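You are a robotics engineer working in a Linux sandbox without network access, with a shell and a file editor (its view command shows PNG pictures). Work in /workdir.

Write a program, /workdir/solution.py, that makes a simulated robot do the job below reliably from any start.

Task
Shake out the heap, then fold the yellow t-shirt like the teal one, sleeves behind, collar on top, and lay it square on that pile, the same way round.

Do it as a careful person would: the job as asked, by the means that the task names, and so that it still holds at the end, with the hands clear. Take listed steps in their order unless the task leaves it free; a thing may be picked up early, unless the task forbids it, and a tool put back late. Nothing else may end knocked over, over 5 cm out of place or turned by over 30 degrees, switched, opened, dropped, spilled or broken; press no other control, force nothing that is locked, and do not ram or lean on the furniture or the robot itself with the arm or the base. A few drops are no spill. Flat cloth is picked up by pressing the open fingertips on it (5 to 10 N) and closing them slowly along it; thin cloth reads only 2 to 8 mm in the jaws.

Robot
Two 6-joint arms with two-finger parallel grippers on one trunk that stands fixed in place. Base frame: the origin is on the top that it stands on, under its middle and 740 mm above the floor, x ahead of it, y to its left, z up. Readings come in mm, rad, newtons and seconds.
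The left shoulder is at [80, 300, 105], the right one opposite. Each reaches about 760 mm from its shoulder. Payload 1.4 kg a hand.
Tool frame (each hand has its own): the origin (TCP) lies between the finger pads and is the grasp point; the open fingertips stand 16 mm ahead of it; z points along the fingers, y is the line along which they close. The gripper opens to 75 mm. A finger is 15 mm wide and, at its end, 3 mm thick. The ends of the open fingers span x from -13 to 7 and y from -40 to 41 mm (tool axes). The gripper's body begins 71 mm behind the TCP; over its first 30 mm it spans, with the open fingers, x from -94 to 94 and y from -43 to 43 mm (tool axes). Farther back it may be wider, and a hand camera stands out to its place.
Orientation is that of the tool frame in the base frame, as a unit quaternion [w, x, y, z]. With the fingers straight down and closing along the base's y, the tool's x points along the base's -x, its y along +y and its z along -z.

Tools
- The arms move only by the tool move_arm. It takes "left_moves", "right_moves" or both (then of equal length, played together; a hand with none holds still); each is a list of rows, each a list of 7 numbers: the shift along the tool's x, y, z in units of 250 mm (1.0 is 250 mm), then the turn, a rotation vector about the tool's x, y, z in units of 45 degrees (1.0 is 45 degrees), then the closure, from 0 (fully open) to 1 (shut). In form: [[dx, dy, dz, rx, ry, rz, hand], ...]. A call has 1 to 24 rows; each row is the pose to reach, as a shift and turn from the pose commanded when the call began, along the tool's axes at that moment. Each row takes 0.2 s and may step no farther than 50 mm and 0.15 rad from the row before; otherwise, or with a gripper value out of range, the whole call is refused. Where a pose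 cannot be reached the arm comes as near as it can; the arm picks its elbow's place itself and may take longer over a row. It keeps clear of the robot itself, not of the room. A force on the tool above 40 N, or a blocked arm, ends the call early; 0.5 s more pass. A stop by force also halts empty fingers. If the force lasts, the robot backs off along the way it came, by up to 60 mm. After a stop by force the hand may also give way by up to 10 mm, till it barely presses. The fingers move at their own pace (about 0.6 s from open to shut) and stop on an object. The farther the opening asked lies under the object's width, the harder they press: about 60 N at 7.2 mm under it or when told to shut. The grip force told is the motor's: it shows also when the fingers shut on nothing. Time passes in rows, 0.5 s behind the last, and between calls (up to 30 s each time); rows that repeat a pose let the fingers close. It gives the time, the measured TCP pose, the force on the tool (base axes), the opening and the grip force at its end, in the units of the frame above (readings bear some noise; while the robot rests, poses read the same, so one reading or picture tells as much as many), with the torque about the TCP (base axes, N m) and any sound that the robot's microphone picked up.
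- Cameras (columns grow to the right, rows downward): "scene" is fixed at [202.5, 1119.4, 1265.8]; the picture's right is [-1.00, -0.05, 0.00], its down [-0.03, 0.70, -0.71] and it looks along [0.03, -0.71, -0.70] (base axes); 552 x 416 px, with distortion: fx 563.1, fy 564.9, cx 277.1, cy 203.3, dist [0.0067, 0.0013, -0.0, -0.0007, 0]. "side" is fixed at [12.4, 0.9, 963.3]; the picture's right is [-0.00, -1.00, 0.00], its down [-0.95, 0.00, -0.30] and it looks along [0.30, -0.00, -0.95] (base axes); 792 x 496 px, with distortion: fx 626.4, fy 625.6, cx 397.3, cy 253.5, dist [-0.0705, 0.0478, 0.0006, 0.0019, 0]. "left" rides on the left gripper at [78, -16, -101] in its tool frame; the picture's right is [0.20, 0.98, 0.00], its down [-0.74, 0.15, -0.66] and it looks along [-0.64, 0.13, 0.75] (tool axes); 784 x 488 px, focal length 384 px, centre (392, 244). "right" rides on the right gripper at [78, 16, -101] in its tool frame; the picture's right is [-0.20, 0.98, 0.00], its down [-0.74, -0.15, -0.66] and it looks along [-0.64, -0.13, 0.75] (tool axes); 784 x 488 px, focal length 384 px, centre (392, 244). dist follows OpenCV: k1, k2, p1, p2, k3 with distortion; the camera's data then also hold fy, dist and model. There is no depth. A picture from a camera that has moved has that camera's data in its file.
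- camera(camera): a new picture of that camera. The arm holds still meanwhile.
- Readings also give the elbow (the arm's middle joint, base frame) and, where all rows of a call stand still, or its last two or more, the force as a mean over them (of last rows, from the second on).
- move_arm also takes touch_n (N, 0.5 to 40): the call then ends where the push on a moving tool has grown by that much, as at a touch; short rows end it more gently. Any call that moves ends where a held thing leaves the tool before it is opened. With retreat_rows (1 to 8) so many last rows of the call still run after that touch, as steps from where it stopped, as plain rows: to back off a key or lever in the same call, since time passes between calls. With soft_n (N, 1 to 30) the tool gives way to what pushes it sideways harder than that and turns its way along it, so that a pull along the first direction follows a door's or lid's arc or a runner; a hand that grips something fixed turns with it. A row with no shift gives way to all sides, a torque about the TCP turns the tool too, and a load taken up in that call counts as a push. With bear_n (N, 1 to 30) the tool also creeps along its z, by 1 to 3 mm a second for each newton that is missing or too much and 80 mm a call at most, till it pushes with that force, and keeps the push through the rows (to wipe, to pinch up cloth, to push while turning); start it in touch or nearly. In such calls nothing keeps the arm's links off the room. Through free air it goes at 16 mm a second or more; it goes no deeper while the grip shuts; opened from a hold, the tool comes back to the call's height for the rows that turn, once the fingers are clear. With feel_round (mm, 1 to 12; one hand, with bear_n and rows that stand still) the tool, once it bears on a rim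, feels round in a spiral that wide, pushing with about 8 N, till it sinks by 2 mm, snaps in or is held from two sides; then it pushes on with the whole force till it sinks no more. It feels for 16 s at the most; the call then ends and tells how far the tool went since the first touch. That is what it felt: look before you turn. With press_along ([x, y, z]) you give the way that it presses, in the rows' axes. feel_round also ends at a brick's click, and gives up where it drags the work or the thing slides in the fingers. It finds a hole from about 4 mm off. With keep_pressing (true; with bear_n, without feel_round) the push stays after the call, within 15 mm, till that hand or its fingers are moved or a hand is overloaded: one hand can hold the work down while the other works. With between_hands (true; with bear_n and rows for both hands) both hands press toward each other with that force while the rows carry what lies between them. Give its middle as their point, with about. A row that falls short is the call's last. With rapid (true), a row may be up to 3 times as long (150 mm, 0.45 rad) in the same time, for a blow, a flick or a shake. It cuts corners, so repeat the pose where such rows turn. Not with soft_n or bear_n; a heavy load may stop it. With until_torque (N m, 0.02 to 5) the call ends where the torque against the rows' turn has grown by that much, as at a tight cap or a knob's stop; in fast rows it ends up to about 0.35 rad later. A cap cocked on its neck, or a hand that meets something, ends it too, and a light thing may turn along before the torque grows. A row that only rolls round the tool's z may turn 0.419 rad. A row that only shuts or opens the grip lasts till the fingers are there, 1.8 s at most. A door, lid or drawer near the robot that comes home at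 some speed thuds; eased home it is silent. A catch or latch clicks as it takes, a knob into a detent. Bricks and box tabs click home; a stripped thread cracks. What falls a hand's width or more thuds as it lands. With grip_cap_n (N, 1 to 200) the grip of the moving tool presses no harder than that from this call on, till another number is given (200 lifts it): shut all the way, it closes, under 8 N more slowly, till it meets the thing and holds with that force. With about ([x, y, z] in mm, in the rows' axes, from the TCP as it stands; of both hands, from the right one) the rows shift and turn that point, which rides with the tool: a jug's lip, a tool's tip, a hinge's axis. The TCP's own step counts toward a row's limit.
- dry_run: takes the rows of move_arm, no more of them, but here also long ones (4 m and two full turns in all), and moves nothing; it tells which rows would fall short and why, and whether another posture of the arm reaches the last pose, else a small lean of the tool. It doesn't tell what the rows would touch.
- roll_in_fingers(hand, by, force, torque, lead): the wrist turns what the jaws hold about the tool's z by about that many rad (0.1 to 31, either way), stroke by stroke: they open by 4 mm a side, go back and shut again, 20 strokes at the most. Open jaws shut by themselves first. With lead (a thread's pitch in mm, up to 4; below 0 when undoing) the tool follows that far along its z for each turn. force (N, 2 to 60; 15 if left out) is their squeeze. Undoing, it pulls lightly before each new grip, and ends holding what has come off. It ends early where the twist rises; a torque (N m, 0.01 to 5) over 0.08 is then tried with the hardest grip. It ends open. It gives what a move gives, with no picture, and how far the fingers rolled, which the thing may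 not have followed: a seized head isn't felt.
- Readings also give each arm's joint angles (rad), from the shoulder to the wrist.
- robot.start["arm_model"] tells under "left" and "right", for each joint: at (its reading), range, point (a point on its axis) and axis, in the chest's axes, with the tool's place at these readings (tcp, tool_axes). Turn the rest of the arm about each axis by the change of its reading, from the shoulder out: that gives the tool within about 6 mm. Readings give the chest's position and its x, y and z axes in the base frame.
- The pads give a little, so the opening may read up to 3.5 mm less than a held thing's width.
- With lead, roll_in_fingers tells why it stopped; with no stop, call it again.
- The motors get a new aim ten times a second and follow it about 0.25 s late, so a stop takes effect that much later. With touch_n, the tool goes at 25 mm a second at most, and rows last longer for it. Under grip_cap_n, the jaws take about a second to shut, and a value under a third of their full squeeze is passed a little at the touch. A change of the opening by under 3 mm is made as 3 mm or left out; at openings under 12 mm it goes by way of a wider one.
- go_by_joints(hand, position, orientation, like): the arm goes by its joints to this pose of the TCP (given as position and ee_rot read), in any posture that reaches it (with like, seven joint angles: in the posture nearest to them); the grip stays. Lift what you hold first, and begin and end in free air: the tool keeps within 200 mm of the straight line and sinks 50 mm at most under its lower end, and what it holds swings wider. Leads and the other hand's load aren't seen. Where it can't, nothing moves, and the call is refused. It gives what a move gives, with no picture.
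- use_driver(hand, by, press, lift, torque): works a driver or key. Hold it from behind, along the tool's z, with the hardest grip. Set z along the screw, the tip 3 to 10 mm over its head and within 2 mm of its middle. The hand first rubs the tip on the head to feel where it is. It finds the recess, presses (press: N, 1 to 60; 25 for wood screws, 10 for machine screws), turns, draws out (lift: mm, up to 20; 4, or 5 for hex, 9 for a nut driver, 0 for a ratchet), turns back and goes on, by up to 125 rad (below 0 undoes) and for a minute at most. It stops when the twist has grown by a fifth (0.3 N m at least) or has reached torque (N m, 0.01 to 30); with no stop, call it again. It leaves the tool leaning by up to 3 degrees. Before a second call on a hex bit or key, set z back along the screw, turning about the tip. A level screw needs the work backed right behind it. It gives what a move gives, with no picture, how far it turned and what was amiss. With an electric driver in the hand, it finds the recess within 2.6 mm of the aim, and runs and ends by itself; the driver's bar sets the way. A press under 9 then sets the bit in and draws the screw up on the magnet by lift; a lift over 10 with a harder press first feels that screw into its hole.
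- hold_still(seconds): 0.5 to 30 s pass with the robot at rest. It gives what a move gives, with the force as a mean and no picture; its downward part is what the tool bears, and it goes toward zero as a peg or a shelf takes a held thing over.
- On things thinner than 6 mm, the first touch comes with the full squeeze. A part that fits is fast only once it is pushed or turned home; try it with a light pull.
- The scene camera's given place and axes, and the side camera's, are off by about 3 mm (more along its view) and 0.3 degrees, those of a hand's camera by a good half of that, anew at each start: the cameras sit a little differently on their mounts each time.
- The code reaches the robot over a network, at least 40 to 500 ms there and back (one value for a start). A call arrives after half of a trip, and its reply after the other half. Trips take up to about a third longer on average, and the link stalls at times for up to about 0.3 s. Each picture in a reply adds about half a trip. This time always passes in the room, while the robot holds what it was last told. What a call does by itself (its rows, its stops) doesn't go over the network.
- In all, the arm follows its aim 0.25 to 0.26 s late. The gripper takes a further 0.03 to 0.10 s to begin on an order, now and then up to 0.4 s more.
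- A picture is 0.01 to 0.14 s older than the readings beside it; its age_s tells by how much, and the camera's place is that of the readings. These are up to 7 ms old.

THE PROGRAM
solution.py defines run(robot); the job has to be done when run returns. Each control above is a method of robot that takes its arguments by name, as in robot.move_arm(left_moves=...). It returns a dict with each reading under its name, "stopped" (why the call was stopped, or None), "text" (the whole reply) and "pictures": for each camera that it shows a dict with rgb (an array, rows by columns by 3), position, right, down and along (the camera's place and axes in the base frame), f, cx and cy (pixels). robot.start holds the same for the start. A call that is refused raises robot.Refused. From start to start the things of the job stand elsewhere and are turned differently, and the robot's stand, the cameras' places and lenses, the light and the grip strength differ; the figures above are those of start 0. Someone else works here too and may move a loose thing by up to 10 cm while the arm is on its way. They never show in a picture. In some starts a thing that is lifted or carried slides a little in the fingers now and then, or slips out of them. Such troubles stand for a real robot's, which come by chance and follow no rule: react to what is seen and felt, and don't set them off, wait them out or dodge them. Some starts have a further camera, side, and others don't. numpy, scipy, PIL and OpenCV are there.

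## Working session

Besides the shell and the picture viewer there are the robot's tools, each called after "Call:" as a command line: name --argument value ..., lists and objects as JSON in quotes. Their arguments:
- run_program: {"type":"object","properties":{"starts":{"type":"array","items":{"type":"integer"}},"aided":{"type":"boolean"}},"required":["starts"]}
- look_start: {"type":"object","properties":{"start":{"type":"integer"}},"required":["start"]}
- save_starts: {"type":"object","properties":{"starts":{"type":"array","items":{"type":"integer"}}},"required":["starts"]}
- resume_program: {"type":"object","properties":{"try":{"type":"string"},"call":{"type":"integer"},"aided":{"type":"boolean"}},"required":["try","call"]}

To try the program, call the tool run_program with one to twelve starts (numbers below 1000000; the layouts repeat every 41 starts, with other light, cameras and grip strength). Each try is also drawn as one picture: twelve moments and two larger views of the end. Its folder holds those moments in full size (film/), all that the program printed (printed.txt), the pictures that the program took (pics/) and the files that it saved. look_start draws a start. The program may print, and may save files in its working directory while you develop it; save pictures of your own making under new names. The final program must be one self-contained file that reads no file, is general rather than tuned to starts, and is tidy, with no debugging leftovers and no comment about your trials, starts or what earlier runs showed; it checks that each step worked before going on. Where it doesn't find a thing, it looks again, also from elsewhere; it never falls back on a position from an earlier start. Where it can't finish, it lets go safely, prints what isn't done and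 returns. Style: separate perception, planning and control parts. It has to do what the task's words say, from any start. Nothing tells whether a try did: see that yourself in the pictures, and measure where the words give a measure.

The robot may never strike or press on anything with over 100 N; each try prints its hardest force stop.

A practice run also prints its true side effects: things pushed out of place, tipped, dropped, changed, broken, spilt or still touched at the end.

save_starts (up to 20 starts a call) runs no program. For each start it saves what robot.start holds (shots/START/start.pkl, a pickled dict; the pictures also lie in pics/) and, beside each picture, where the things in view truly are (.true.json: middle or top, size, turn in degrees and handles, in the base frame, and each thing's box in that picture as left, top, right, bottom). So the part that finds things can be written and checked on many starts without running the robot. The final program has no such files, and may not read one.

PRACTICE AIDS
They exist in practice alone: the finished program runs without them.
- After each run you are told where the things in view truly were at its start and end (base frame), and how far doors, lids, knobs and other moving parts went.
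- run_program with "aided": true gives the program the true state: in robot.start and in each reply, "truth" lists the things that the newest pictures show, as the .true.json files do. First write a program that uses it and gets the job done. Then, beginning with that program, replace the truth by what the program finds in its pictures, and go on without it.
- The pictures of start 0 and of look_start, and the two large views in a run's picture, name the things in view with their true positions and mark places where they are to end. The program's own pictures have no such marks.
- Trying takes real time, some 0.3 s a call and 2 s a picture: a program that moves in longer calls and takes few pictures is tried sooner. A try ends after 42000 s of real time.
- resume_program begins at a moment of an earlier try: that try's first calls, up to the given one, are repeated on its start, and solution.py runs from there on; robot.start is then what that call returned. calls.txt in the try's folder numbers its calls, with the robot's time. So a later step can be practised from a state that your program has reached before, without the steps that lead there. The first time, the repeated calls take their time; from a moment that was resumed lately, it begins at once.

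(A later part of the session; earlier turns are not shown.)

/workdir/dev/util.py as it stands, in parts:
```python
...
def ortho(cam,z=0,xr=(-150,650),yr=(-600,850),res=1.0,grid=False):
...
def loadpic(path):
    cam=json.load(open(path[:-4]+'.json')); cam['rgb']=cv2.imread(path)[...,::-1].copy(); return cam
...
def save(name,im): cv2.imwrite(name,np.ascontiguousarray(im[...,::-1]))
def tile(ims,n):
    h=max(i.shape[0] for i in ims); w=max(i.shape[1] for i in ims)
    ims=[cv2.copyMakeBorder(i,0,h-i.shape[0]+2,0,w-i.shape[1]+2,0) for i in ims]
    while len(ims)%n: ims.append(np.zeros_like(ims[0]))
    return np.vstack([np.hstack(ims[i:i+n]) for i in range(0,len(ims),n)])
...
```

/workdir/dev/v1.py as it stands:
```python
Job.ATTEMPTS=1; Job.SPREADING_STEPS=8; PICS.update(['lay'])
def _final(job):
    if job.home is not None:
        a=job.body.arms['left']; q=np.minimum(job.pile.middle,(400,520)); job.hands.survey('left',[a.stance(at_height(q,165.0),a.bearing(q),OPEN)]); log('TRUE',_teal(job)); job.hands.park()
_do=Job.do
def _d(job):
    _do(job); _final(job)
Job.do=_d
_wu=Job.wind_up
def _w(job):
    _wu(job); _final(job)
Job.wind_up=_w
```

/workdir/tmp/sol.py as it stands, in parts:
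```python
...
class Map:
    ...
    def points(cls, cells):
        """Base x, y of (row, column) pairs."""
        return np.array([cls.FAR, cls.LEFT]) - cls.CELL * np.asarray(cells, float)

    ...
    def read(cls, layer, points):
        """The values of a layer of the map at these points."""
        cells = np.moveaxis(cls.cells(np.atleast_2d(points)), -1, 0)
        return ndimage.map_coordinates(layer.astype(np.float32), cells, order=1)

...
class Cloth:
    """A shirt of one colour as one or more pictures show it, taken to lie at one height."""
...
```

Call:
run_program --starts '[5101,5104,5107,5111,5114,5117,5121,5124,5128,5131,5134,5138]'

```text
start 5101: the program ran to its end; ended at 656 s after 292 calls; force stops 0; side effects: none; picture: runs/070_start5101/film.png
truly, at the start (base frame, mm): yellow t-shirt middle [333.0, -121.0, 32.0], its own corners (two of the hem, then the upper outer ends) [[254.0, -125.0, 1.0], [326.0, -116.0, 1.0], [382.0, -219.0, 1.0], [278.0, -44.0, 1.0]], the middle of its top edge [417.0, -143.0, 5.0], 20% lying open; folded red t-shirt middle [214.0, 533.0, 10.0], turned 67.0 degrees; folded teal t-shirt middle [213.0, 540.0, 31.0], turned 70.0 degrees
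truly, at the end (base frame, mm): yellow t-shirt middle [235.0, 563.0, 54.0], its own corners (two of the hem, then the upper outer ends) [[121.0, 499.0, 45.0], [170.0, 641.0, 43.0], [229.0, 612.0, 56.0], [182.0, 581.0, 52.0]], the middle of its top edge [122.0, 597.0, 43.0], 29% lying open; folded teal t-shirt middle [224.0, 559.0, 31.0], turned 75.0 degrees; folded red t-shirt middle [220.0, 554.0, 10.0], turned 73.0 degrees; linen press cord middle [-246.0, 508.0, 134.0]
The yellow t-shirt lies folded on the pile.

start 5104: the program ran to its end; ended at 613 s after 278 calls; force stops 0; side effects: none; picture: runs/070_start5104/film.png
truly, at the start (base frame, mm): yellow t-shirt middle [333.0, -121.0, 32.0], its own corners (two of the hem, then the upper outer ends) [[254.0, -125.0, 1.0], [326.0, -116.0, 1.0], [382.0, -219.0, 1.0], [278.0, -44.0, 1.0]], the middle of its top edge [417.0, -143.0, 5.0], 20% lying open; folded red t-shirt middle [247.0, 498.0, 10.0], turned 67.0 degrees; folded teal t-shirt middle [245.0, 505.0, 31.0], turned 70.0 degrees
truly, at the end (base frame, mm): yellow t-shirt middle [255.0, 511.0, 53.0], its own corners (two of the hem, then the upper outer ends) [[151.0, 483.0, 47.0], [176.0, 591.0, 46.0], [219.0, 566.0, 53.0], [242.0, 548.0, 49.0]], the middle of its top edge [139.0, 531.0, 43.0], 29% lying open; folded teal t-shirt middle [246.0, 509.0, 31.0], turned 77.0 degrees; folded red t-shirt middle [245.0, 509.0, 10.0], turned 75.0 degrees; linen press plug middle [-172.0, 600.0, 220.0], turned -90.0 degrees; iron cord middle [-226.0, 650.0, 176.0]; linen press cord middle [-246.0, 508.0, 134.0]
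The yellow t-shirt lies folded on the pile.

start 5107: the program ran to its end; ended at 639 s after 301 calls; force stops 0; side effects: none; picture: runs/070_start5107/film.png
truly, at the start (base frame, mm): yellow t-shirt middle [327.0, -139.0, 32.0], its own corners (two of the hem, then the upper outer ends) [[406.0, -135.0, 1.0], [334.0, -144.0, 1.0], [278.0, -41.0, 1.0], [382.0, -216.0, 1.0]], the middle of its top edge [243.0, -117.0, 5.0], 21% lying open; folded red t-shirt middle [246.0, 563.0, 10.0], turned 68.0 degrees; folded teal t-shirt middle [244.0, 570.0, 31.0], turned 70.0 degrees
truly, at the end (base frame, mm): yellow t-shirt middle [260.0, 565.0, 54.0], its own corners (two of the hem, then the upper outer ends) [[158.0, 497.0, 45.0], [207.0, 630.0, 51.0], [222.0, 622.0, 60.0], [203.0, 571.0, 48.0]], the middle of its top edge [139.0, 593.0, 43.0], 30% lying open; folded teal t-shirt middle [245.0, 568.0, 31.0], turned 75.0 degrees; folded red t-shirt middle [242.0, 562.0, 10.0], turned 75.0 degrees
The yellow t-shirt lies folded on the pile.

start 5111: the program ran to its end; ended at 1014 s after 446 calls; force stops 0; side effects: none; picture: runs/070_start5111/film.png
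truly, at the start (base frame, mm): yellow t-shirt middle [333.0, -221.0, 32.0], its own corners (two of the hem, then the upper outer ends) [[254.0, -225.0, 1.0], [326.0, -216.0, 1.0], [382.0, -319.0, 1.0], [278.0, -144.0, 1.0]], the middle of its top edge [417.0, -243.0, 5.0], 20% lying open; folded teal t-shirt middle [333.0, 407.0, 31.0], turned 116.0 degrees; folded red t-shirt middle [337.0, 407.0, 10.0], turned 113.0 degrees
truly, at the end (base frame, mm): yellow t-shirt middle [341.0, 423.0, 54.0], its own corners (two of the hem, then the upper outer ends) [[295.0, 315.0, 46.0], [237.0, 424.0, 44.0], [320.0, 398.0, 59.0], [298.0, 411.0, 57.0]], the middle of its top edge [235.0, 372.0, 43.0], 29% lying open; folded teal t-shirt middle [338.0, 410.0, 31.0], turned 124.0 degrees; folded red t-shirt middle [341.0, 405.0, 10.0], turned 118.0 degrees; linen press plug middle [-172.0, 500.0, 220.0], turned -90.0 degrees; iron plug middle [-172.0, 500.0, 340.0], turned -90.0 degrees; iron cord middle [-226.0, 550.0, 176.0]
The yellow t-shirt lies folded on the pile.

start 5114: the program ran to its end; ended at 533 s after 233 calls; force stops 0; side effects: none; picture: runs/070_start5114/film.png
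truly, at the start (base frame, mm): yellow t-shirt middle [327.0, -239.0, 32.0], its own corners (two of the hem, then the upper outer ends) [[406.0, -235.0, 1.0], [334.0, -244.0, 1.0], [278.0, -141.0, 1.0], [382.0, -316.0, 1.0]], the middle of its top edge [243.0, -217.0, 5.0], 21% lying open; folded teal t-shirt middle [324.0, 399.0, 31.0], turned 73.0 degrees; folded red t-shirt middle [326.0, 395.0, 10.0], turned 70.0 degrees
truly, at the end (base frame, mm): yellow t-shirt middle [341.0, 397.0, 54.0], its own corners (two of the hem, then the upper outer ends) [[252.0, 375.0, 50.0], [279.0, 502.0, 46.0], [304.0, 411.0, 65.0], [276.0, 391.0, 64.0]], the middle of its top edge [219.0, 423.0, 40.0], 29% lying open; folded teal t-shirt middle [337.0, 395.0, 31.0], turned 77.0 degrees; folded red t-shirt middle [334.0, 393.0, 10.0], turned 75.0 degrees
The yellow t-shirt lies folded on the pile.

start 5117: the program ran to its end; ended at 587 s after 266 calls; force stops 0; side effects: none; picture: runs/070_start5117/film.png
truly, at the start (base frame, mm): yellow t-shirt middle [327.0, -139.0, 32.0], its own corners (two of the hem, then the upper outer ends) [[406.0, -135.0, 1.0], [334.0, -144.0, 1.0], [278.0, -41.0, 1.0], [382.0, -216.0, 1.0]], the middle of its top edge [243.0, -117.0, 5.0], 21% lying open; folded red t-shirt middle [205.0, 560.0, 10.0], turned 91.0 degrees; folded teal t-shirt middle [205.0, 565.0, 31.0], turned 93.0 degrees
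truly, at the end (base frame, mm): yellow t-shirt middle [230.0, 572.0, 53.0], its own corners (two of the hem, then the upper outer ends) [[149.0, 481.0, 51.0], [130.0, 620.0, 45.0], [195.0, 567.0, 64.0], [178.0, 555.0, 53.0]], the middle of its top edge [118.0, 543.0, 43.0], 29% lying open; folded teal t-shirt middle [218.0, 568.0, 31.0], turned 102.0 degrees; folded red t-shirt middle [215.0, 556.0, 10.0], turned 99.0 degrees; linen press cord middle [-246.0, 508.0, 134.0]
The yellow t-shirt lies folded on the pile.

start 5121: the program ran to its end; ended at 615 s after 254 calls; force stops 0; side effects: none; picture: runs/070_start5121/film.png
truly, at the start (base frame, mm): yellow t-shirt middle [333.0, -121.0, 32.0], its own corners (two of the hem, then the upper outer ends) [[254.0, -125.0, 1.0], [326.0, -116.0, 1.0], [382.0, -219.0, 1.0], [278.0, -44.0, 1.0]], the middle of its top edge [417.0, -143.0, 5.0], 20% lying open; folded red t-shirt middle [204.0, 522.0, 10.0], turned 101.0 degrees; folded teal t-shirt middle [203.0, 531.0, 31.0], turned 104.0 degrees
truly, at the end (base frame, mm): yellow t-shirt middle [221.0, 538.0, 54.0], its own corners (two of the hem, then the upper outer ends) [[151.0, 464.0, 46.0], [114.0, 591.0, 46.0], [218.0, 535.0, 53.0], [202.0, 536.0, 47.0]], the middle of its top edge [101.0, 505.0, 43.0], 30% lying open; folded teal t-shirt middle [213.0, 532.0, 31.0], turned 104.0 degrees; folded red t-shirt middle [211.0, 523.0, 10.0], turned 100.0 degrees
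The yellow t-shirt lies folded on the pile.

start 5124: the program ran to its end; ended at 555 s after 263 calls; force stops 0; side effects: none; picture: runs/070_start5124/film.png
truly, at the start (base frame, mm): yellow t-shirt middle [327.0, -139.0, 32.0], its own corners (two of the hem, then the upper outer ends) [[406.0, -135.0, 1.0], [334.0, -144.0, 1.0], [278.0, -41.0, 1.0], [382.0, -216.0, 1.0]], the middle of its top edge [243.0, -117.0, 5.0], 21% lying open; folded teal t-shirt middle [229.0, 481.0, 31.0], turned 82.0 degrees; folded red t-shirt middle [231.0, 484.0, 10.0], turned 80.0 degrees
truly, at the end (base frame, mm): yellow t-shirt middle [242.0, 487.0, 53.0], its own corners (two of the hem, then the upper outer ends) [[156.0, 423.0, 43.0], [163.0, 568.0, 47.0], [206.0, 491.0, 58.0], [172.0, 491.0, 51.0]], the middle of its top edge [113.0, 488.0, 43.0], 31% lying open; folded red t-shirt middle [232.0, 484.0, 10.0], turned 87.0 degrees
The yellow t-shirt lies folded on the pile.

start 5128: the program ran to its end; ended at 584 s after 261 calls; force stops 0; side effects: none; picture: runs/070_start5128/film.png
truly, at the start (base frame, mm): yellow t-shirt middle [333.0, -221.0, 32.0], its own corners (two of the hem, then the upper outer ends) [[254.0, -225.0, 1.0], [326.0, -216.0, 1.0], [382.0, -319.0, 1.0], [278.0, -144.0, 1.0]], the middle of its top edge [417.0, -243.0, 5.0], 20% lying open; folded teal t-shirt middle [259.0, 434.0, 31.0], turned 96.0 degrees; folded red t-shirt middle [259.0, 427.0, 10.0], turned 94.0 degrees
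truly, at the end (base frame, mm): yellow t-shirt middle [273.0, 443.0, 55.0], its own corners (two of the hem, then the upper outer ends) [[196.0, 345.0, 47.0], [193.0, 504.0, 46.0], [204.0, 479.0, 49.0], [216.0, 436.0, 50.0]], the middle of its top edge [151.0, 435.0, 43.0], 29% lying open; folded teal t-shirt middle [267.0, 432.0, 31.0], turned 105.0 degrees; folded red t-shirt middle [265.0, 423.0, 10.0], turned 102.0 degrees; iron cord middle [-226.0, 550.0, 176.0]
The yellow t-shirt lies folded on the pile.

start 5131: the program ran to its end; ended at 540 s after 245 calls; force stops 0; side effects: none; picture: runs/070_start5131/film.png
truly, at the start (base frame, mm): yellow t-shirt middle [327.0, -239.0, 32.0], its own corners (two of the hem, then the upper outer ends) [[406.0, -235.0, 1.0], [334.0, -244.0, 1.0], [278.0, -141.0, 1.0], [382.0, -316.0, 1.0]], the middle of its top edge [243.0, -217.0, 5.0], 21% lying open; folded teal t-shirt middle [324.0, 461.0, 31.0], turned 88.0 degrees; folded red t-shirt middle [326.0, 460.0, 10.0], turned 86.0 degrees
truly, at the end (base frame, mm): yellow t-shirt middle [344.0, 464.0, 54.0], its own corners (two of the hem, then the upper outer ends) [[258.0, 388.0, 50.0], [245.0, 523.0, 47.0], [329.0, 467.0, 53.0], [292.0, 467.0, 53.0]], the middle of its top edge [232.0, 431.0, 43.0], 30% lying open; folded teal t-shirt middle [334.0, 467.0, 31.0], turned 96.0 degrees; folded red t-shirt middle [333.0, 456.0, 10.0], turned 94.0 degrees
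The yellow t-shirt lies folded on the pile.

start 5134: the program ran to its end; ended at 563 s after 242 calls; force stops 0; side effects: none; picture: runs/070_start5134/film.png
truly, at the start (base frame, mm): yellow t-shirt middle [333.0, -221.0, 32.0], its own corners (two of the hem, then the upper outer ends) [[254.0, -225.0, 1.0], [326.0, -216.0, 1.0], [382.0, -319.0, 1.0], [278.0, -144.0, 1.0]], the middle of its top edge [417.0, -243.0, 5.0], 20% lying open; folded teal t-shirt middle [284.0, 352.0, 31.0], turned 119.0 degrees; folded red t-shirt middle [288.0, 353.0, 10.0], turned 117.0 degrees
truly, at the end (base frame, mm): yellow t-shirt middle [298.0, 364.0, 53.0], its own corners (two of the hem, then the upper outer ends) [[249.0, 257.0, 48.0], [180.0, 374.0, 45.0], [253.0, 351.0, 62.0], [274.0, 295.0, 56.0]], the middle of its top edge [200.0, 299.0, 43.0], 30% lying open; folded teal t-shirt middle [284.0, 354.0, 31.0], turned 123.0 degrees; folded red t-shirt middle [288.0, 354.0, 10.0], turned 121.0 degrees
The yellow t-shirt lies folded on the pile.

start 5138: the program ran to its end; ended at 528 s after 242 calls; force stops 0; side effects: none; picture: runs/070_start5138/film.png
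truly, at the start (base frame, mm): yellow t-shirt middle [327.0, -239.0, 32.0], its own corners (two of the hem, then the upper outer ends) [[406.0, -235.0, 1.0], [334.0, -244.0, 1.0], [278.0, -141.0, 1.0], [382.0, -316.0, 1.0]], the middle of its top edge [243.0, -217.0, 5.0], 21% lying open; folded teal t-shirt middle [322.0, 374.0, 31.0], turned 121.0 degrees; folded red t-shirt middle [326.0, 376.0, 10.0], turned 119.0 degrees
truly, at the end (base frame, mm): yellow t-shirt middle [338.0, 390.0, 54.0], its own corners (two of the hem, then the upper outer ends) [[282.0, 292.0, 49.0], [238.0, 438.0, 44.0], [304.0, 379.0, 58.0], [327.0, 366.0, 47.0]], the middle of its top edge [226.0, 341.0, 43.0], 30% lying open; folded teal t-shirt middle [327.0, 383.0, 31.0], turned 114.0 degrees; folded red t-shirt middle [331.0, 372.0, 10.0], turned 109.0 degrees
The yellow t-shirt lies folded on the pile.
```

```bash
cd /workdir; cat src/*.py > tmp/sol.py; ls runs/070_start5101 runs/070_start5101/film; ls runs/070_start5101/pics | tail -12; cat tmp/v1.py; cat tmp/back.py
```

```text
runs/070_start5101:
calls.txt
film
film.png
pics
printed.txt
solution.py

runs/070_start5101/film:
00_0s.png
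01_33s.png
02_63s.png
03_98s.png
04_128s.png
05_170s.png
06_214s.png
07_266s.png
08_332s.png
09_439s.png
10_542s.png
11_656s.png
323_side.json
323_side.png
326_side.json
326_side.png
329_left.json
329_left.png
331_left.json
331_left.png
333_left.json
333_left.png
336_left.json
336_left.png
import sys; sys.path.insert(0,'/workdir/dev')
from util import *
ims=[]
for f,z in [a.split(':') for a in sys.argv[2:]]:
    g=glob.glob('/workdir/runs/'+f)[0]
    xr,yr,res=eval(sys.argv[1])
    im=ortho(loadpic(g),z=float(z),xr=xr,yr=yr,res=res).copy(); cv2.putText(im,g.split('start')[1].replace('/pics/',' ')[:-4],(2,12),0,0.45,(255,0,255),1,cv2.LINE_AA); ims.append(im)
save('/workdir/tmp/a.png',tile(ims,4))
"""the last N side pictures of a try, on the plane z"""
import sys,os; sys.path.insert(0,'/workdir/dev')
from util import *
d=glob.glob('/workdir/runs/'+sys.argv[1])[0]; sl=eval('slice('+sys.argv[2]+')'); res=float(sys.argv[3]); ims=[]
xr,yr=eval(sys.argv[5]) if len(sys.argv)>5 else ((60,560),(20,700))
for f in sorted(glob.glob(d+'/pics/*_side.png'))[sl]:
    im=ortho(loadpic(f),z=30,xr=xr,yr=yr,res=res).copy(); cv2.putText(im,os.path.basename(f)[:3],(2,12),0,0.45,(255,0,255),1,cv2.LINE_AA); ims.append(im)
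save('/workdir/tmp/a.png',tile(ims,int(sys.argv[4])))
```

View /workdir/runs/070_start5114/film.png

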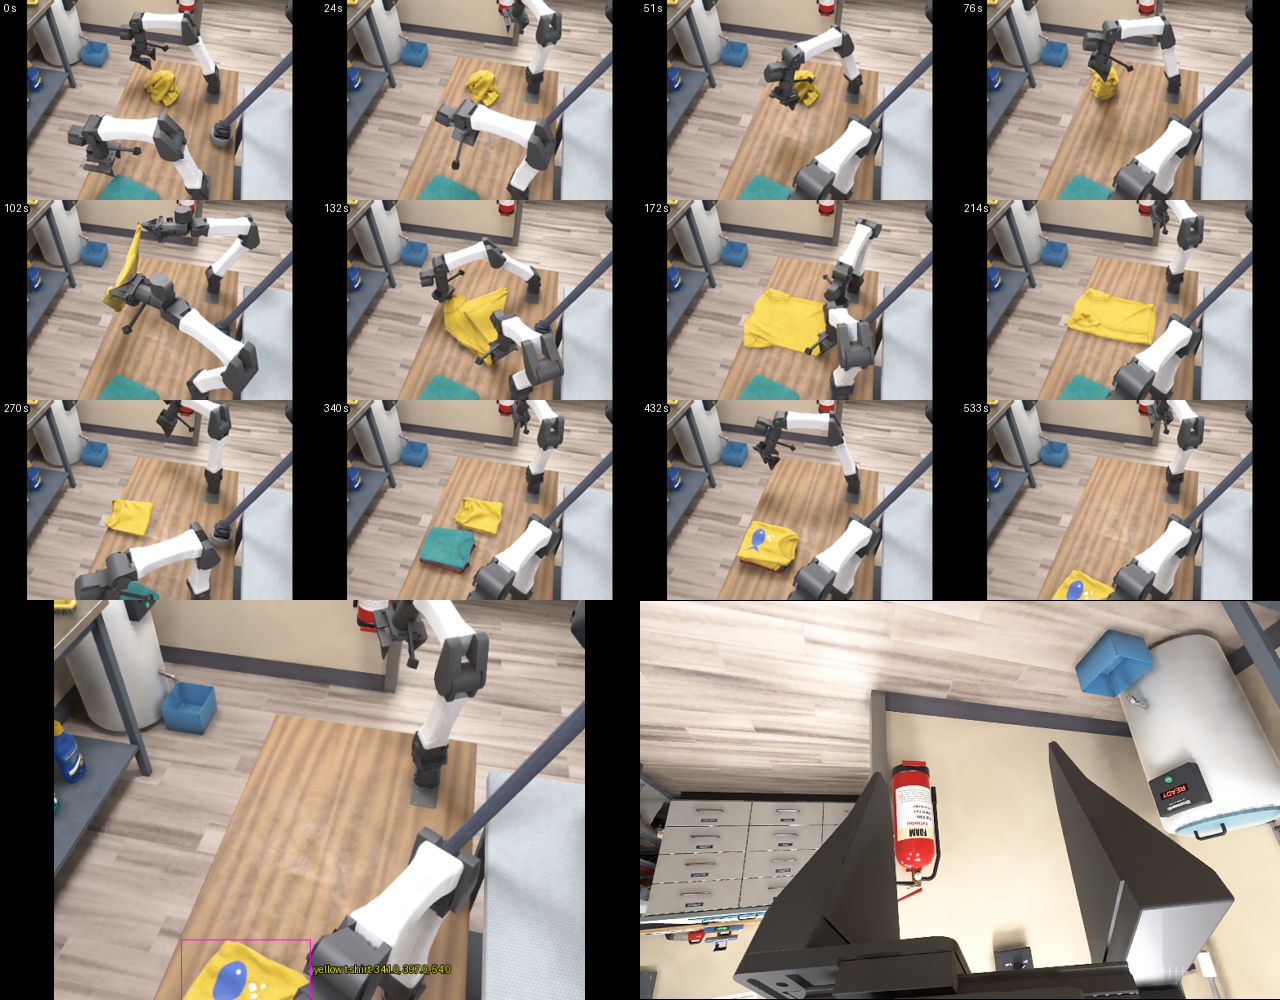

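```bash
cd /workdir && cat dev/util.py | head -40; cat > tmp/endv.py <<'E'
"""end states: last uncovered side picture with the teal shirt's true rectangle (+15 mm)"""
import sys,os; sys.path.insert(0,'/workdir/dev')
from util import *
run=sys.argv[1]; T=eval(sys.argv[2]); ims=[]
for s,(x,y,a) in T.items():
    d=f'/workdir/runs/{run}_start{s}'
    f=sorted(glob.glob(d+'/pics/*_side.png'))[-2]
    res=0.9; xr,yr=(x-170,x+170),(y-160,y+160)
    im=ortho(loadpic(f),z=54,xr=xr,yr=yr,res=res).copy()
    a=np.radians(a-90); R=np.array([[np.cos(a),np.sin(a)],[-np.sin(a),np.cos(a)]])
    for m,c in ((0,(255,0,255)),(25,(0,0,255))):
        P=np.array([[1,1],[1,-1],[-1,-1],[-1,1]])*[114.5+m,94.5+m]@R+[x,y]
        cv2.polylines(im,[np.int32(np.c_[(yr[1]-P[:,1])/res,(xr[1]-P[:,0])/res])],True,c,1,cv2.LINE_AA)
    cv2.putText(im,str(s),(2,14),0,0.5,(255,255,255),1,cv2.LINE_AA); ims.append(im)
save('/workdir/tmp/a.png',tile(ims,4))
E
python3 tmp/endv.py 070 "{5101:(224,559,75),5104:(246,509,77),5107:(245,568,75),5111:(338,410,124),5114:(337,395,77),5117:(218,568,102),5121:(213,532,104),5124:(231,482,89),5128:(267,432,105),5131:(334,467,96),5134:(284,354,123),5138:(327,383,114)}"
```

```text
import numpy as np, cv2, pickle, json, glob
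def project(cam, P):
    P=np.asarray(P,float)-np.asarray(cam['position'],float)
    z=P@np.asarray(cam['along'],float); x=P@np.asarray(cam['right'],float)/z; y=P@np.asarray(cam['down'],float)/z
    if 'dist' in cam:
        k1,k2,p1,p2,k3=cam['dist']; r2=x*x+y*y
        g=1+k1*r2+k2*r2*r2+k3*r2**3
        x,y=x*g+2*p1*x*y+p2*(r2+2*x*x), y*g+p1*(r2+2*y*y)+2*p2*x*y
    u=cam['f']*x+cam['cx']; v=cam.get('fy',cam['f'])*y+cam['cy']
    u=np.where(z>1,u,-1e4)
    return np.stack([u,v],-1)
def ortho(cam,z=0,xr=(-150,650),yr=(-600,850),res=1.0,grid=False):
    xs=np.arange(xr[1],xr[0],-res); ys=np.arange(yr[1],yr[0],-res)
    X,Y=np.meshgrid(xs,ys,indexing='ij')
    uv=project(cam,np.stack([X,Y,np.full_like(X,z)],-1)).astype(np.float32)
    im=cv2.remap(cam['rgb'],uv[...,0],uv[...,1],cv2.INTER_CUBIC)
    if grid:
        im=im.copy()
        for x in range(-200,1000,100):
            r=int((xr[1]-x)/res)
            if 0<=r<im.shape[0]:
                im[r,::4]=(0,0,255); cv2.putText(im,str(x),(2,r),0,0.4,(255,0,0),1)
        for y in range(-1000,1000,100):
            c=int((yr[1]-y)/res)
            if 0<=c<im.shape[1]:
                im[::4,c]=(0,0,255); cv2.putText(im,str(y),(c,12),0,0.4,(255,0,0),1)
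    return im
def loadpic(path):
    cam=json.load(open(path[:-4]+'.json')); cam['rgb']=cv2.imread(path)[...,::-1].copy(); return cam
def start(s): return pickle.load(open(f'/workdir/shots/{s}/start.pkl','rb'))
def save(name,im): cv2.imwrite(name,np.ascontiguousarray(im[...,::-1]))
def tile(ims,n):
    h=max(i.shape[0] for i in ims); w=max(i.shape[1] for i in ims)
    ims=[cv2.copyMakeBorder(i,0,h-i.shape[0]+2,0,w-i.shape[1]+2,0) for i in ims]
    while len(ims)%n: ims.append(np.zeros_like(ims[0]))
    return np.vstack([np.hstack(ims[i:i+n]) for i in range(0,len(ims),n)])
def truth(s,name):
    for cam in ('side','scene'):
        for t in json.load(open(f'/workdir/shots/{s}/pics/000_{cam}.true.json'))['things']:
            if name in t['name']: return t
```

View /workdir/tmp/a.png

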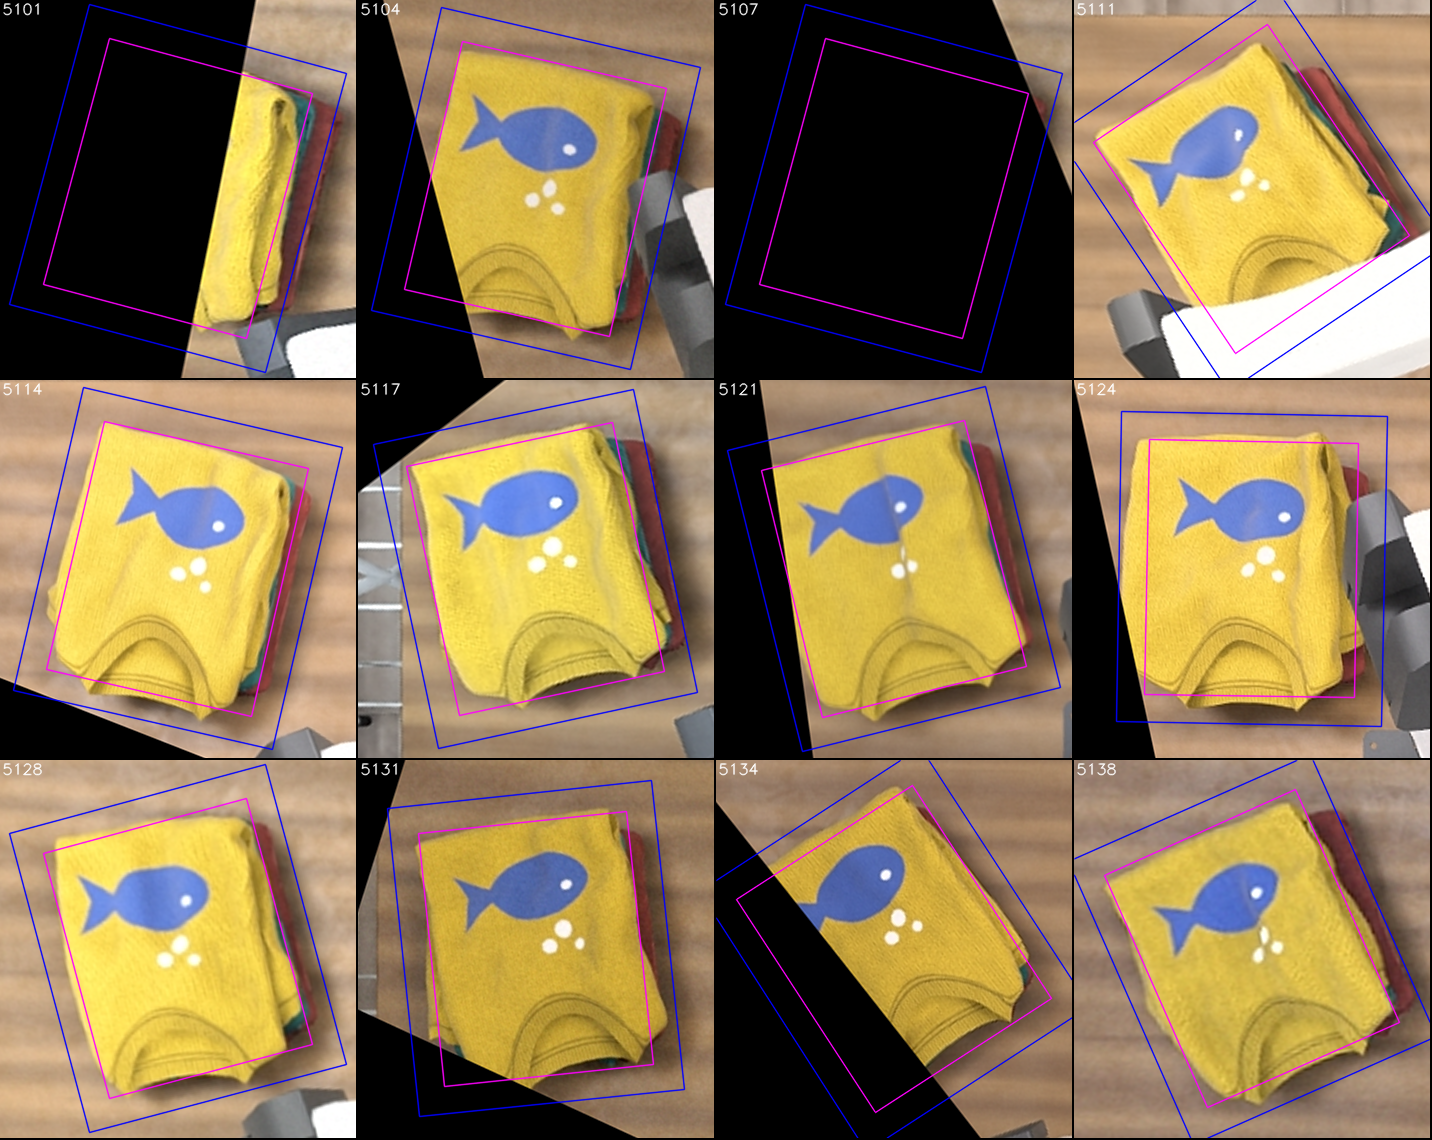

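```bash
cd /workdir && python3 - <<'E'
import sys; sys.path.insert(0,'dev')
from util import *
ims=[]
for s in (5101,5107):
    for f in sorted(glob.glob(f'runs/070_start{s}/pics/*_left.png'))[-3:]:
        im=cv2.resize(loadpic(f)['rgb'],(490,305),interpolation=cv2.INTER_AREA); cv2.putText(im,str(s)+f[-13:],(2,14),0,0.5,(255,0,255),1); ims.append(im)
save('tmp/a.png',tile(ims,3))
D={5101:((224,559,75),(235,563),[[121,499],[170,641]],(122,597),(213,540,70),(214,533,67),(220,554,73)),
5104:((246,509,77),(255,511),[[151,483],[176,591]],(139,531),(245,505,70),(247,498,67),(245,509,75)),
5107:((245,568,75),(260,565),[[158,497],[207,630]],(139,593),(244,570,70),(246,563,68),(242,562,75)),
5111:((338,410,124),(341,423),[[295,315],[237,424]],(235,372),(333,407,116),(337,407,113),(341,405,118)),
5114:((337,395,77),(341,397),[[252,375],[279,502]],(219,423),(324,399,73),(326,395,70),(334,393,75)),
5117:((218,568,102),(230,572),[[149,481],[130,620]],(118,543),(205,565,93),(205,560,91),(215,556,99)),
5121:((213,532,104),(221,538),[[151,464],[114,591]],(101,505),(203,531,104),(204,522,101),(211,523,100)),
5124:((231,482,89),(242,487),[[156,423],[163,568]],(113,488),(229,481,82),(231,484,80),(232,484,87)),
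5128:((267,432,105),(273,443),[[196,345],[193,504]],(151,435),(259,434,96),(259,427,94),(265,423,102)),
5131:((334,467,96),(344,464),[[258,388],[245,523]],(232,431),(324,461,88),(326,460,86),(333,456,94)),
5134:((284,354,123),(298,364),[[249,257],[180,374]],(200,299),(284,352,119),(288,353,117),(288,354,121)),
5138:((327,383,114),(338,390),[[282,292],[238,438]],(226,341),(322,374,121),(326,376,119),(331,372,109))}
for s,(t,y,h,n,t0,r0,r) in D.items():
    a=np.radians(t[2]-90); R=np.array([[np.cos(a),np.sin(a)],[-np.sin(a),np.cos(a)]]); f=lambda p:((np.array(p)-t[:2])@R.T).round().astype(int).tolist()
    print(s,'mid',f(y),'hem',f(h),'neck',f(n),'teal moved',round(np.hypot(t[0]-t0[0],t[1]-t0[1])),t[2]-t0[2],'red',round(np.hypot(r[0]-r0[0],r[1]-r0[1])),r[2]-r0[2])
E
```

```text
5101 mid [10, 7] hem [[-84, -85], [-73, 65]] neck [-108, 10] teal moved 22 5 red 22 6
5104 mid [8, 4] hem [[-87, -47], [-87, 64]] neck [-109, -3] teal moved 4 7 red 11 8
5107 mid [15, 1] hem [[-66, -91], [-53, 50]] neck [-109, -3] teal moved 2 5 red 4 7
5111 mid [10, 9] hem [[-89, -55], [-76, 68]] neck [-107, 26] teal moved 6 8 red 4 5
5114 mid [3, 3] hem [[-78, -39], [-81, 91]] neck [-121, 1] teal moved 14 4 red 8 5
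5117 mid [13, 1] hem [[-86, -71], [-75, 69]] neck [-103, -4] teal moved 13 9 red 11 8
5121 mid [9, 4] hem [[-77, -51], [-82, 81]] neck [-115, 1] teal moved 10 0 red 7 -1
5124 mid [11, 5] hem [[-74, -60], [-69, 85]] neck [-118, 4] teal moved 2 7 red 1 7
5128 mid [9, 9] hem [[-91, -66], [-53, 89]] neck [-111, 33] teal moved 8 9 red 7 8
5131 mid [10, -4] hem [[-84, -71], [-83, 65]] neck [-105, -25] teal moved 12 8 red 8 8
5134 mid [17, 1] hem [[-82, -62], [-76, 73]] neck [-100, 0] teal moved 2 4 red 1 4
5138 mid [13, 2] hem [[-78, -65], [-59, 86]] neck [-109, 3] teal moved 10 -7 red 6 -10
```

View /workdir/tmp/a.png

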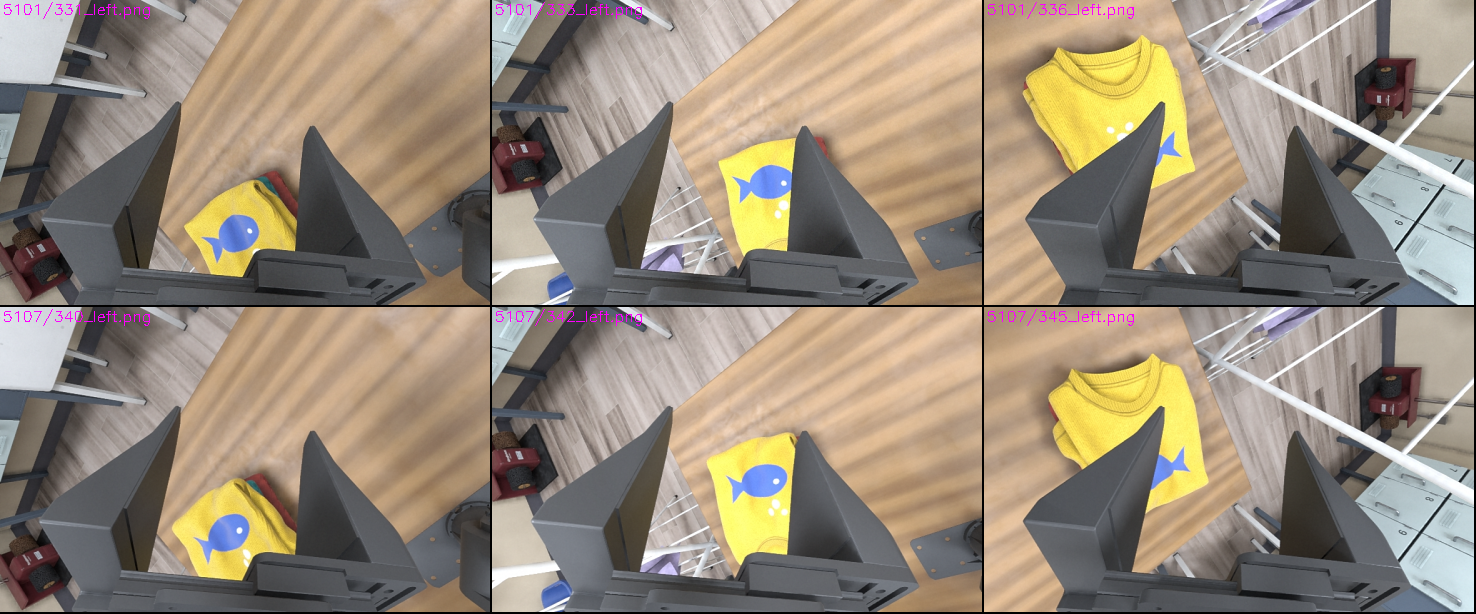

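```bash
cd /workdir && cat > tmp/neck2.py <<'E'
import glob,re,sys,numpy as np
rows=[];names=[]
num=lambda l:[float(x) for x in re.findall(r'-?\d+\.?\d*',l)]
for d in sorted(sum([glob.glob('runs/'+a) for a in sys.argv[1:]],[])):
    try: L=open(d+'/log.txt').read().split('\n')
    except: continue
    neck=None;box=None;st={};fit=None;own=None
    def rel(p=None):
        v=num(box); a=np.radians(v[2]); 
        if np.cos(a)<0: a+=np.pi
        return ((neck if p is None else p)[:2]-v[:2])@[-np.sin(a),np.cos(a)]
    for l in L:
        m=re.search(r'cam side .*own=(\[\[.*\]\]) neck=(\[.*\])',l)
        if m: neck=np.array(eval(m[2]),float); own=np.array(eval(m[1]),float)
        if l.startswith('box'): box=l
        if l.startswith('fit BODY') or l.startswith('fit RIGHT'): fit=l
        if l.startswith('PLAN corner') and neck is not None:
            v=num(fit); a=np.radians(v[3]); st['L' if 'BODY' in fit else 'R']=(neck[:2]-v[1:3])@[-np.sin(a),np.cos(a)]
        if neck is None: continue
        for k in ('half','fetch','lay'):
            if l.startswith('PLAN '+k): st[k]=rel()
        if l.startswith('PLAN press'): st['press']=neck.copy()
        if l.startswith('STRAYS'):
            v=num(l); a=np.radians(v[3]); n=[-np.sin(a),np.cos(a)]
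            rows.append([st['L'],st['R'],st['half'],st['fetch'],st['lay'],(st.get('press',neck)[:2]-v[1:3])@n,(neck[:2]-v[1:3])@n,rel()]); names.append(d[5:8]+'_'+d.split('start')[1]); st={}
rows=np.array(rows); print('L R strip packet fetched laid end(pile) end(own)')
print(rows.mean(0).round(1)); print(rows.std(0).round(1)); print(np.corrcoef(rows.T)[6].round(2))
for i in np.argsort(-abs(rows[:,6]+4))[:14]: print(names[i],rows[i].round())
E
python3 tmp/neck2.py "06[4-9]*"
```

```text
Traceback (most recent call last):
  File "/workdir/tmp/neck2.py", line 25, in <module>
    rows.append([st['L'],st['R'],st['half'],st['fetch'],st['lay'],(st.get('press',neck)[:2]-v[1:3])@n,(neck[:2]-v[1:3])@n,rel()]); names.append(d[5:8]+'_'+d.split('start')[1]); st={}
                 ~~^^^^^
KeyError: 'L'
```

```bash
cd /workdir && cat > tmp/all.py <<'E'
"""side pictures of a try in which the yellow shirt has changed"""
import sys,os; sys.path.insert(0,'/workdir/dev'); sys.path.insert(0,'/workdir/tmp')
from util import *
import sol
ims=[]
for r in sys.argv[3:]:
    d=glob.glob('/workdir/runs/'+r)[0]; last=None; row=[]
    for f in sorted(glob.glob(d+'/pics/*_side.png')):
        p=loadpic(f); p={k:(np.array(v) if isinstance(v,list) else v) for k,v in p.items()}
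        c=sol.Cloth([p],sol.is_yellow,10.)
        if not c.found: continue
        if last is None or (c.mask&~last).sum()>600:
            last=c.mask; m=c.points.mean(0)
            if m[1]<230 and c.area<110000:
                im=ortho(p,z=10,xr=(m[0]-170,m[0]+270) if c.area>55000 else (m[0]-220,m[0]+220),yr=(m[1]-140,m[1]+140),res=1.35).copy(); cv2.putText(im,r.split('start')[1]+' '+os.path.basename(f)[:3],(2,12),0,0.45,(255,0,255),1,cv2.LINE_AA); row.append(im)
    row=row[eval('slice('+sys.argv[1]+')')]; n=int(sys.argv[2]); ims+=(row+[row[0]*0]*n)[:n]
save('/workdir/tmp/a.png',tile(ims,int(sys.argv[2])))
E
python3 tmp/all.py "-7,None" 7 070_start5128 070_start5131 070_start5111
```

```text
(no output)
```

View /workdir/tmp/a.png

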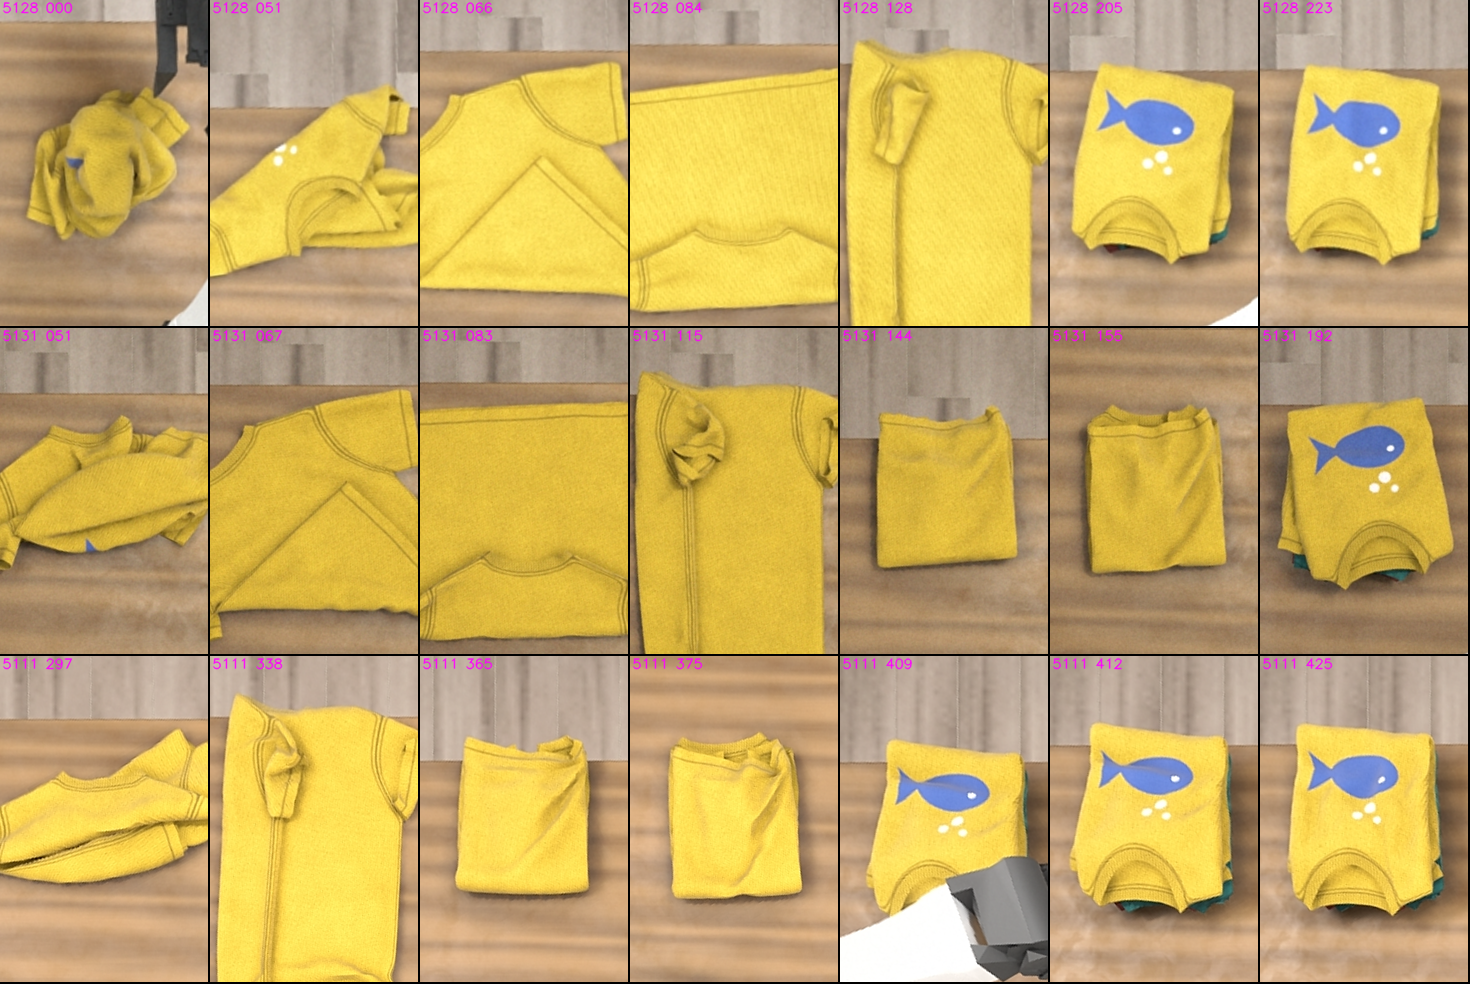

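```bash
cd /workdir && sed -i "s/rows.append(\[st\['L'\],st\['R'\],st\['half'\],st\['fetch'\],st\['lay'\]/rows.append([st.get('L',0),st.get('R',0),st.get('half',0),st.get('fetch',0),st['lay']/" tmp/neck2.py && python3 tmp/neck2.py "06[4-9]*"; grep -n -A14 "PLAN lay" runs/069_start452/log.txt | cut -c1-200
```

```text
250:PLAN lay True {'left': ([186.0, 24.0], -98, 28), 'right': ([199.0, -125.0], 106, 28)}
251-#152 t=None cam side open=0.25 top=39.0 own=[[395, -75, 5], [378, -23, 4], [307, -45, 16], [296, -25, 11]] neck=[382, -45, 2]
252-#153 t=355.6 real 35 move_arm n=8 | l [189, -4, 25] gap 46.8/0 F [-1, 2, 11] | r [205, -114, 21] gap 45.9/0 F [-2, -2, 11] 
253-feel True {'l': 3.6, 'r': 1.0}
254-#154 t=358.0 real 73 move_arm n=8 | l [206, 6, 34] gap 6.3/34 F [-1, -1, 0] | r [221, -117, 33] gap 7.2/21 F [0, 1, -1] 
255-pinch True [6.3, 7.2]
256-#155 t=363.6 real 163 move_arm n=24 | l [251, 224, 243] gap 6.0/34 F [0, -1, 1] | r [255, 85, 241] gap 6.9/20 F [1, 2, 2] 
257-#156 t=367.6 real 133 move_arm n=16 | l [471, 221, 86] gap 6.3/34 F [-5, -1, -1] | r [462, 84, 89] gap 6.9/20 F [-2, -2, 0] 
258-follow True [6.3, 6.9]
259-#157 t=370.4 real 74 move_arm n=10 | l [531, 221, 139] gap 28.2/0 F [3, 0, 0] | r [522, 80, 136] gap 28.2/0 F [3, 3, 0] 
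260-#158 t=374.4 real 4 move_arm n=16 | l [531, 221, 140] gap 28.2/0 F [0, 0, -2] | r [386, -488, 203] gap 28.2/0 F [3, -1, 2] 
261-#159 t=378.7 real 4 move_arm n=18 | l [213, -121, 199] gap 28.2/0 F [1, -3, 1] | r [195, -541, 229] gap 28.2/0 F [1, -1, 2] 
262-#160 t=None cam side open=0.29 top=75.0 own=[[307, 41, 25], [313, 197, 50], [355, 151, 54], [369, 170, 62]] neck=[294, 148, 43]
263-#161 t=383.7 real 4 move_arm n=19 | l [272, 505, 227] gap 28.2/0 F [-1, 0, 0] | r [195, -541, 229] gap 28.2/0 F [1, -1, 2] 
264-#162 t=385.0 real 1 move_arm n=3 | l [186, 539, 231] gap 28.2/0 F [1, 1, 2] | r [195, -541, 229] gap 28.2/0 F [1, -1, 1] Traceback (most recent call last):
  File "/workdir/tmp/neck2.py", line 25, in <module>
    rows.append([st.get('L',0),st.get('R',0),st.get('half',0),st.get('fetch',0),st['lay'],(st.get('press',neck)[:2]-v[1:3])@n,(neck[:2]-v[1:3])@n,rel()]); names.append(d[5:8]+'_'+d.split('start')[1]); st={}
                                                                                ~~^^^^^^^
KeyError: 'lay'
```

```bash
cd /workdir && sed -i "s/if l.startswith('STRAYS'):/if l.startswith('STRAYS') and 'lay' in st:/" tmp/neck2.py && python3 tmp/neck2.py "06[4-9]*"
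```

```text
L R strip packet fetched laid end(pile) end(own)
[ 1.1  5.9  1.4  1.8  0.5 -9.1 -8.9 -1.4]
[ 5.3  5.5  5.2  6.   6.  10.7 10.3  8.4]
[0.31 0.34 0.44 0.56 0.54 0.99 1.   0.76]
069_829 [ -3.   1.  -2.  -8.  -8. -32. -28.  -5.]
064_142 [ -2.   2.  -4.  -4.  -4. -28. -28. -10.]
069_473 [10. 11.  1.  8.  8. 17. 18. 12.]
068_444 [  6.   2.  -7.  -7.  -5. -27. -26. -14.]
064_149 [ -1.   7.  -1.  -1.  -5. -24. -24. -13.]
064_141 [ -2.  -1.  -3.  -3.  -4. -23. -23. -10.]
066_179 [  1.   6.  -8.  -5.  -5. -23. -23. -11.]
064_152 [  5.   6.   2.  -2.  -2. -23. -23. -18.]
066_174 [  3.   7.   5.   1.  -2. -23. -23. -10.]
068_444 [  0.   8.  -2.  -3.   1. -25. -22.  -6.]
065_157 [ -5.   5.   1.   0.  -2. -20. -20.  -9.]
065_155 [ -8.  -5.  -6.  -9. -13. -19. -19. -14.]
065_153 [ 2.  6.  1.  3.  2. 11. 11.  7.]
068_431 [  3.  11.   0.   2.  -1. -20. -19.  -2.]
```

```bash
cd /workdir && cat > tmp/neck3.py <<'E'
import glob,re,sys,numpy as np
for pat in sys.argv[1:]:
  rows=[]
  for d in sorted(glob.glob('runs/'+pat)):
    try: L=open(d+'/log.txt').read().split('\n')
    except: continue
    neck=None;r=None;back=False
    for l in L:
        m=re.search(r'cam .*own=(\[\[.*\]\]) neck=(\[.*\])',l)
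        if m: neck=np.array(eval(m[2]),float); own=np.array(eval(m[1]),float)
        if l.startswith('BACK'): back=True
        if back and l.startswith('TRUE') and 'teal' in l and neck is not None:
            t=[t for t in eval(l[5:]) if t[0]=='teal'][0]; a=np.radians(t[2]); r=(neck[:2]-t[1])@[-np.sin(a),np.cos(a)]
    if r is not None: rows.append(r)
  if rows: print(pat,np.round(rows).astype(int).tolist(),np.mean(rows).round(1),np.std(rows).round(1))
E
python3 tmp/neck3.py "060*" "061*" "062*" "063*" "064*" "065*" "066*" "068*" "069*"; for r in 064 065 066 067 068 069; do echo $r; grep -h "LANDING_TURN\b.*=\|aim = " $(ls -d runs/${r}_* | head -1)/solution.py; done
```

```text
060* [-588, -612, -588, -514, -660, -553, -648, -333, -688, -603, -577, -677] -586.7 91.1
061* [-588, -594, -592, -508, -697, -554, -679, -522, -688, -599, -565, -675] -605.1 62.5
062* [-587, -606, -593, -555, -697, -560, -689, -521, -690, -588, -559, -679] -610.2 59.4
063* [-584, -560, -576, -503, -654, -550, -618, -493, -665, -563, -576, -681] -585.2 57.2
064* [-26, -23, -6, -3, -12, -24, 7, -3, -19] -12.1 11.0
065* [11, -1, -18, -8, -17, 4, -17, -14, 5, -1, -9, -3] -5.7 9.2
066* [9, 3, -10, -2, -12, -6, -18, -1, -6, -23, -16, -10] -7.8 8.8
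068* [-13, -7, -1, -16, -15, -2, -1, -16, -8, -8, 9] -7.1 7.5
069* [-10, -4, 9, -11, -5, -7, 11, -10, 17, 0, -11, -32] -4.3 12.5
064
065
066
067
    TAB, NEAREST_HANG, LANDING_TURN = 34.0, 243.0, deg(2.5)
        aim = replace(pile, up=direction(heading(pile.up) - self.LANDING_TURN))
068
    TAB, NEAREST_HANG, LANDING_TURN = 34.0, 243.0, deg(2.5)
        aim = replace(pile, up=direction(heading(pile.up) - self.LANDING_TURN))
069
    TAB, NEAREST_HANG, LANDING_TURN = 34.0, 243.0, deg(2.5)
        aim = replace(pile, up=direction(heading(pile.up) - self.LANDING_TURN))
```

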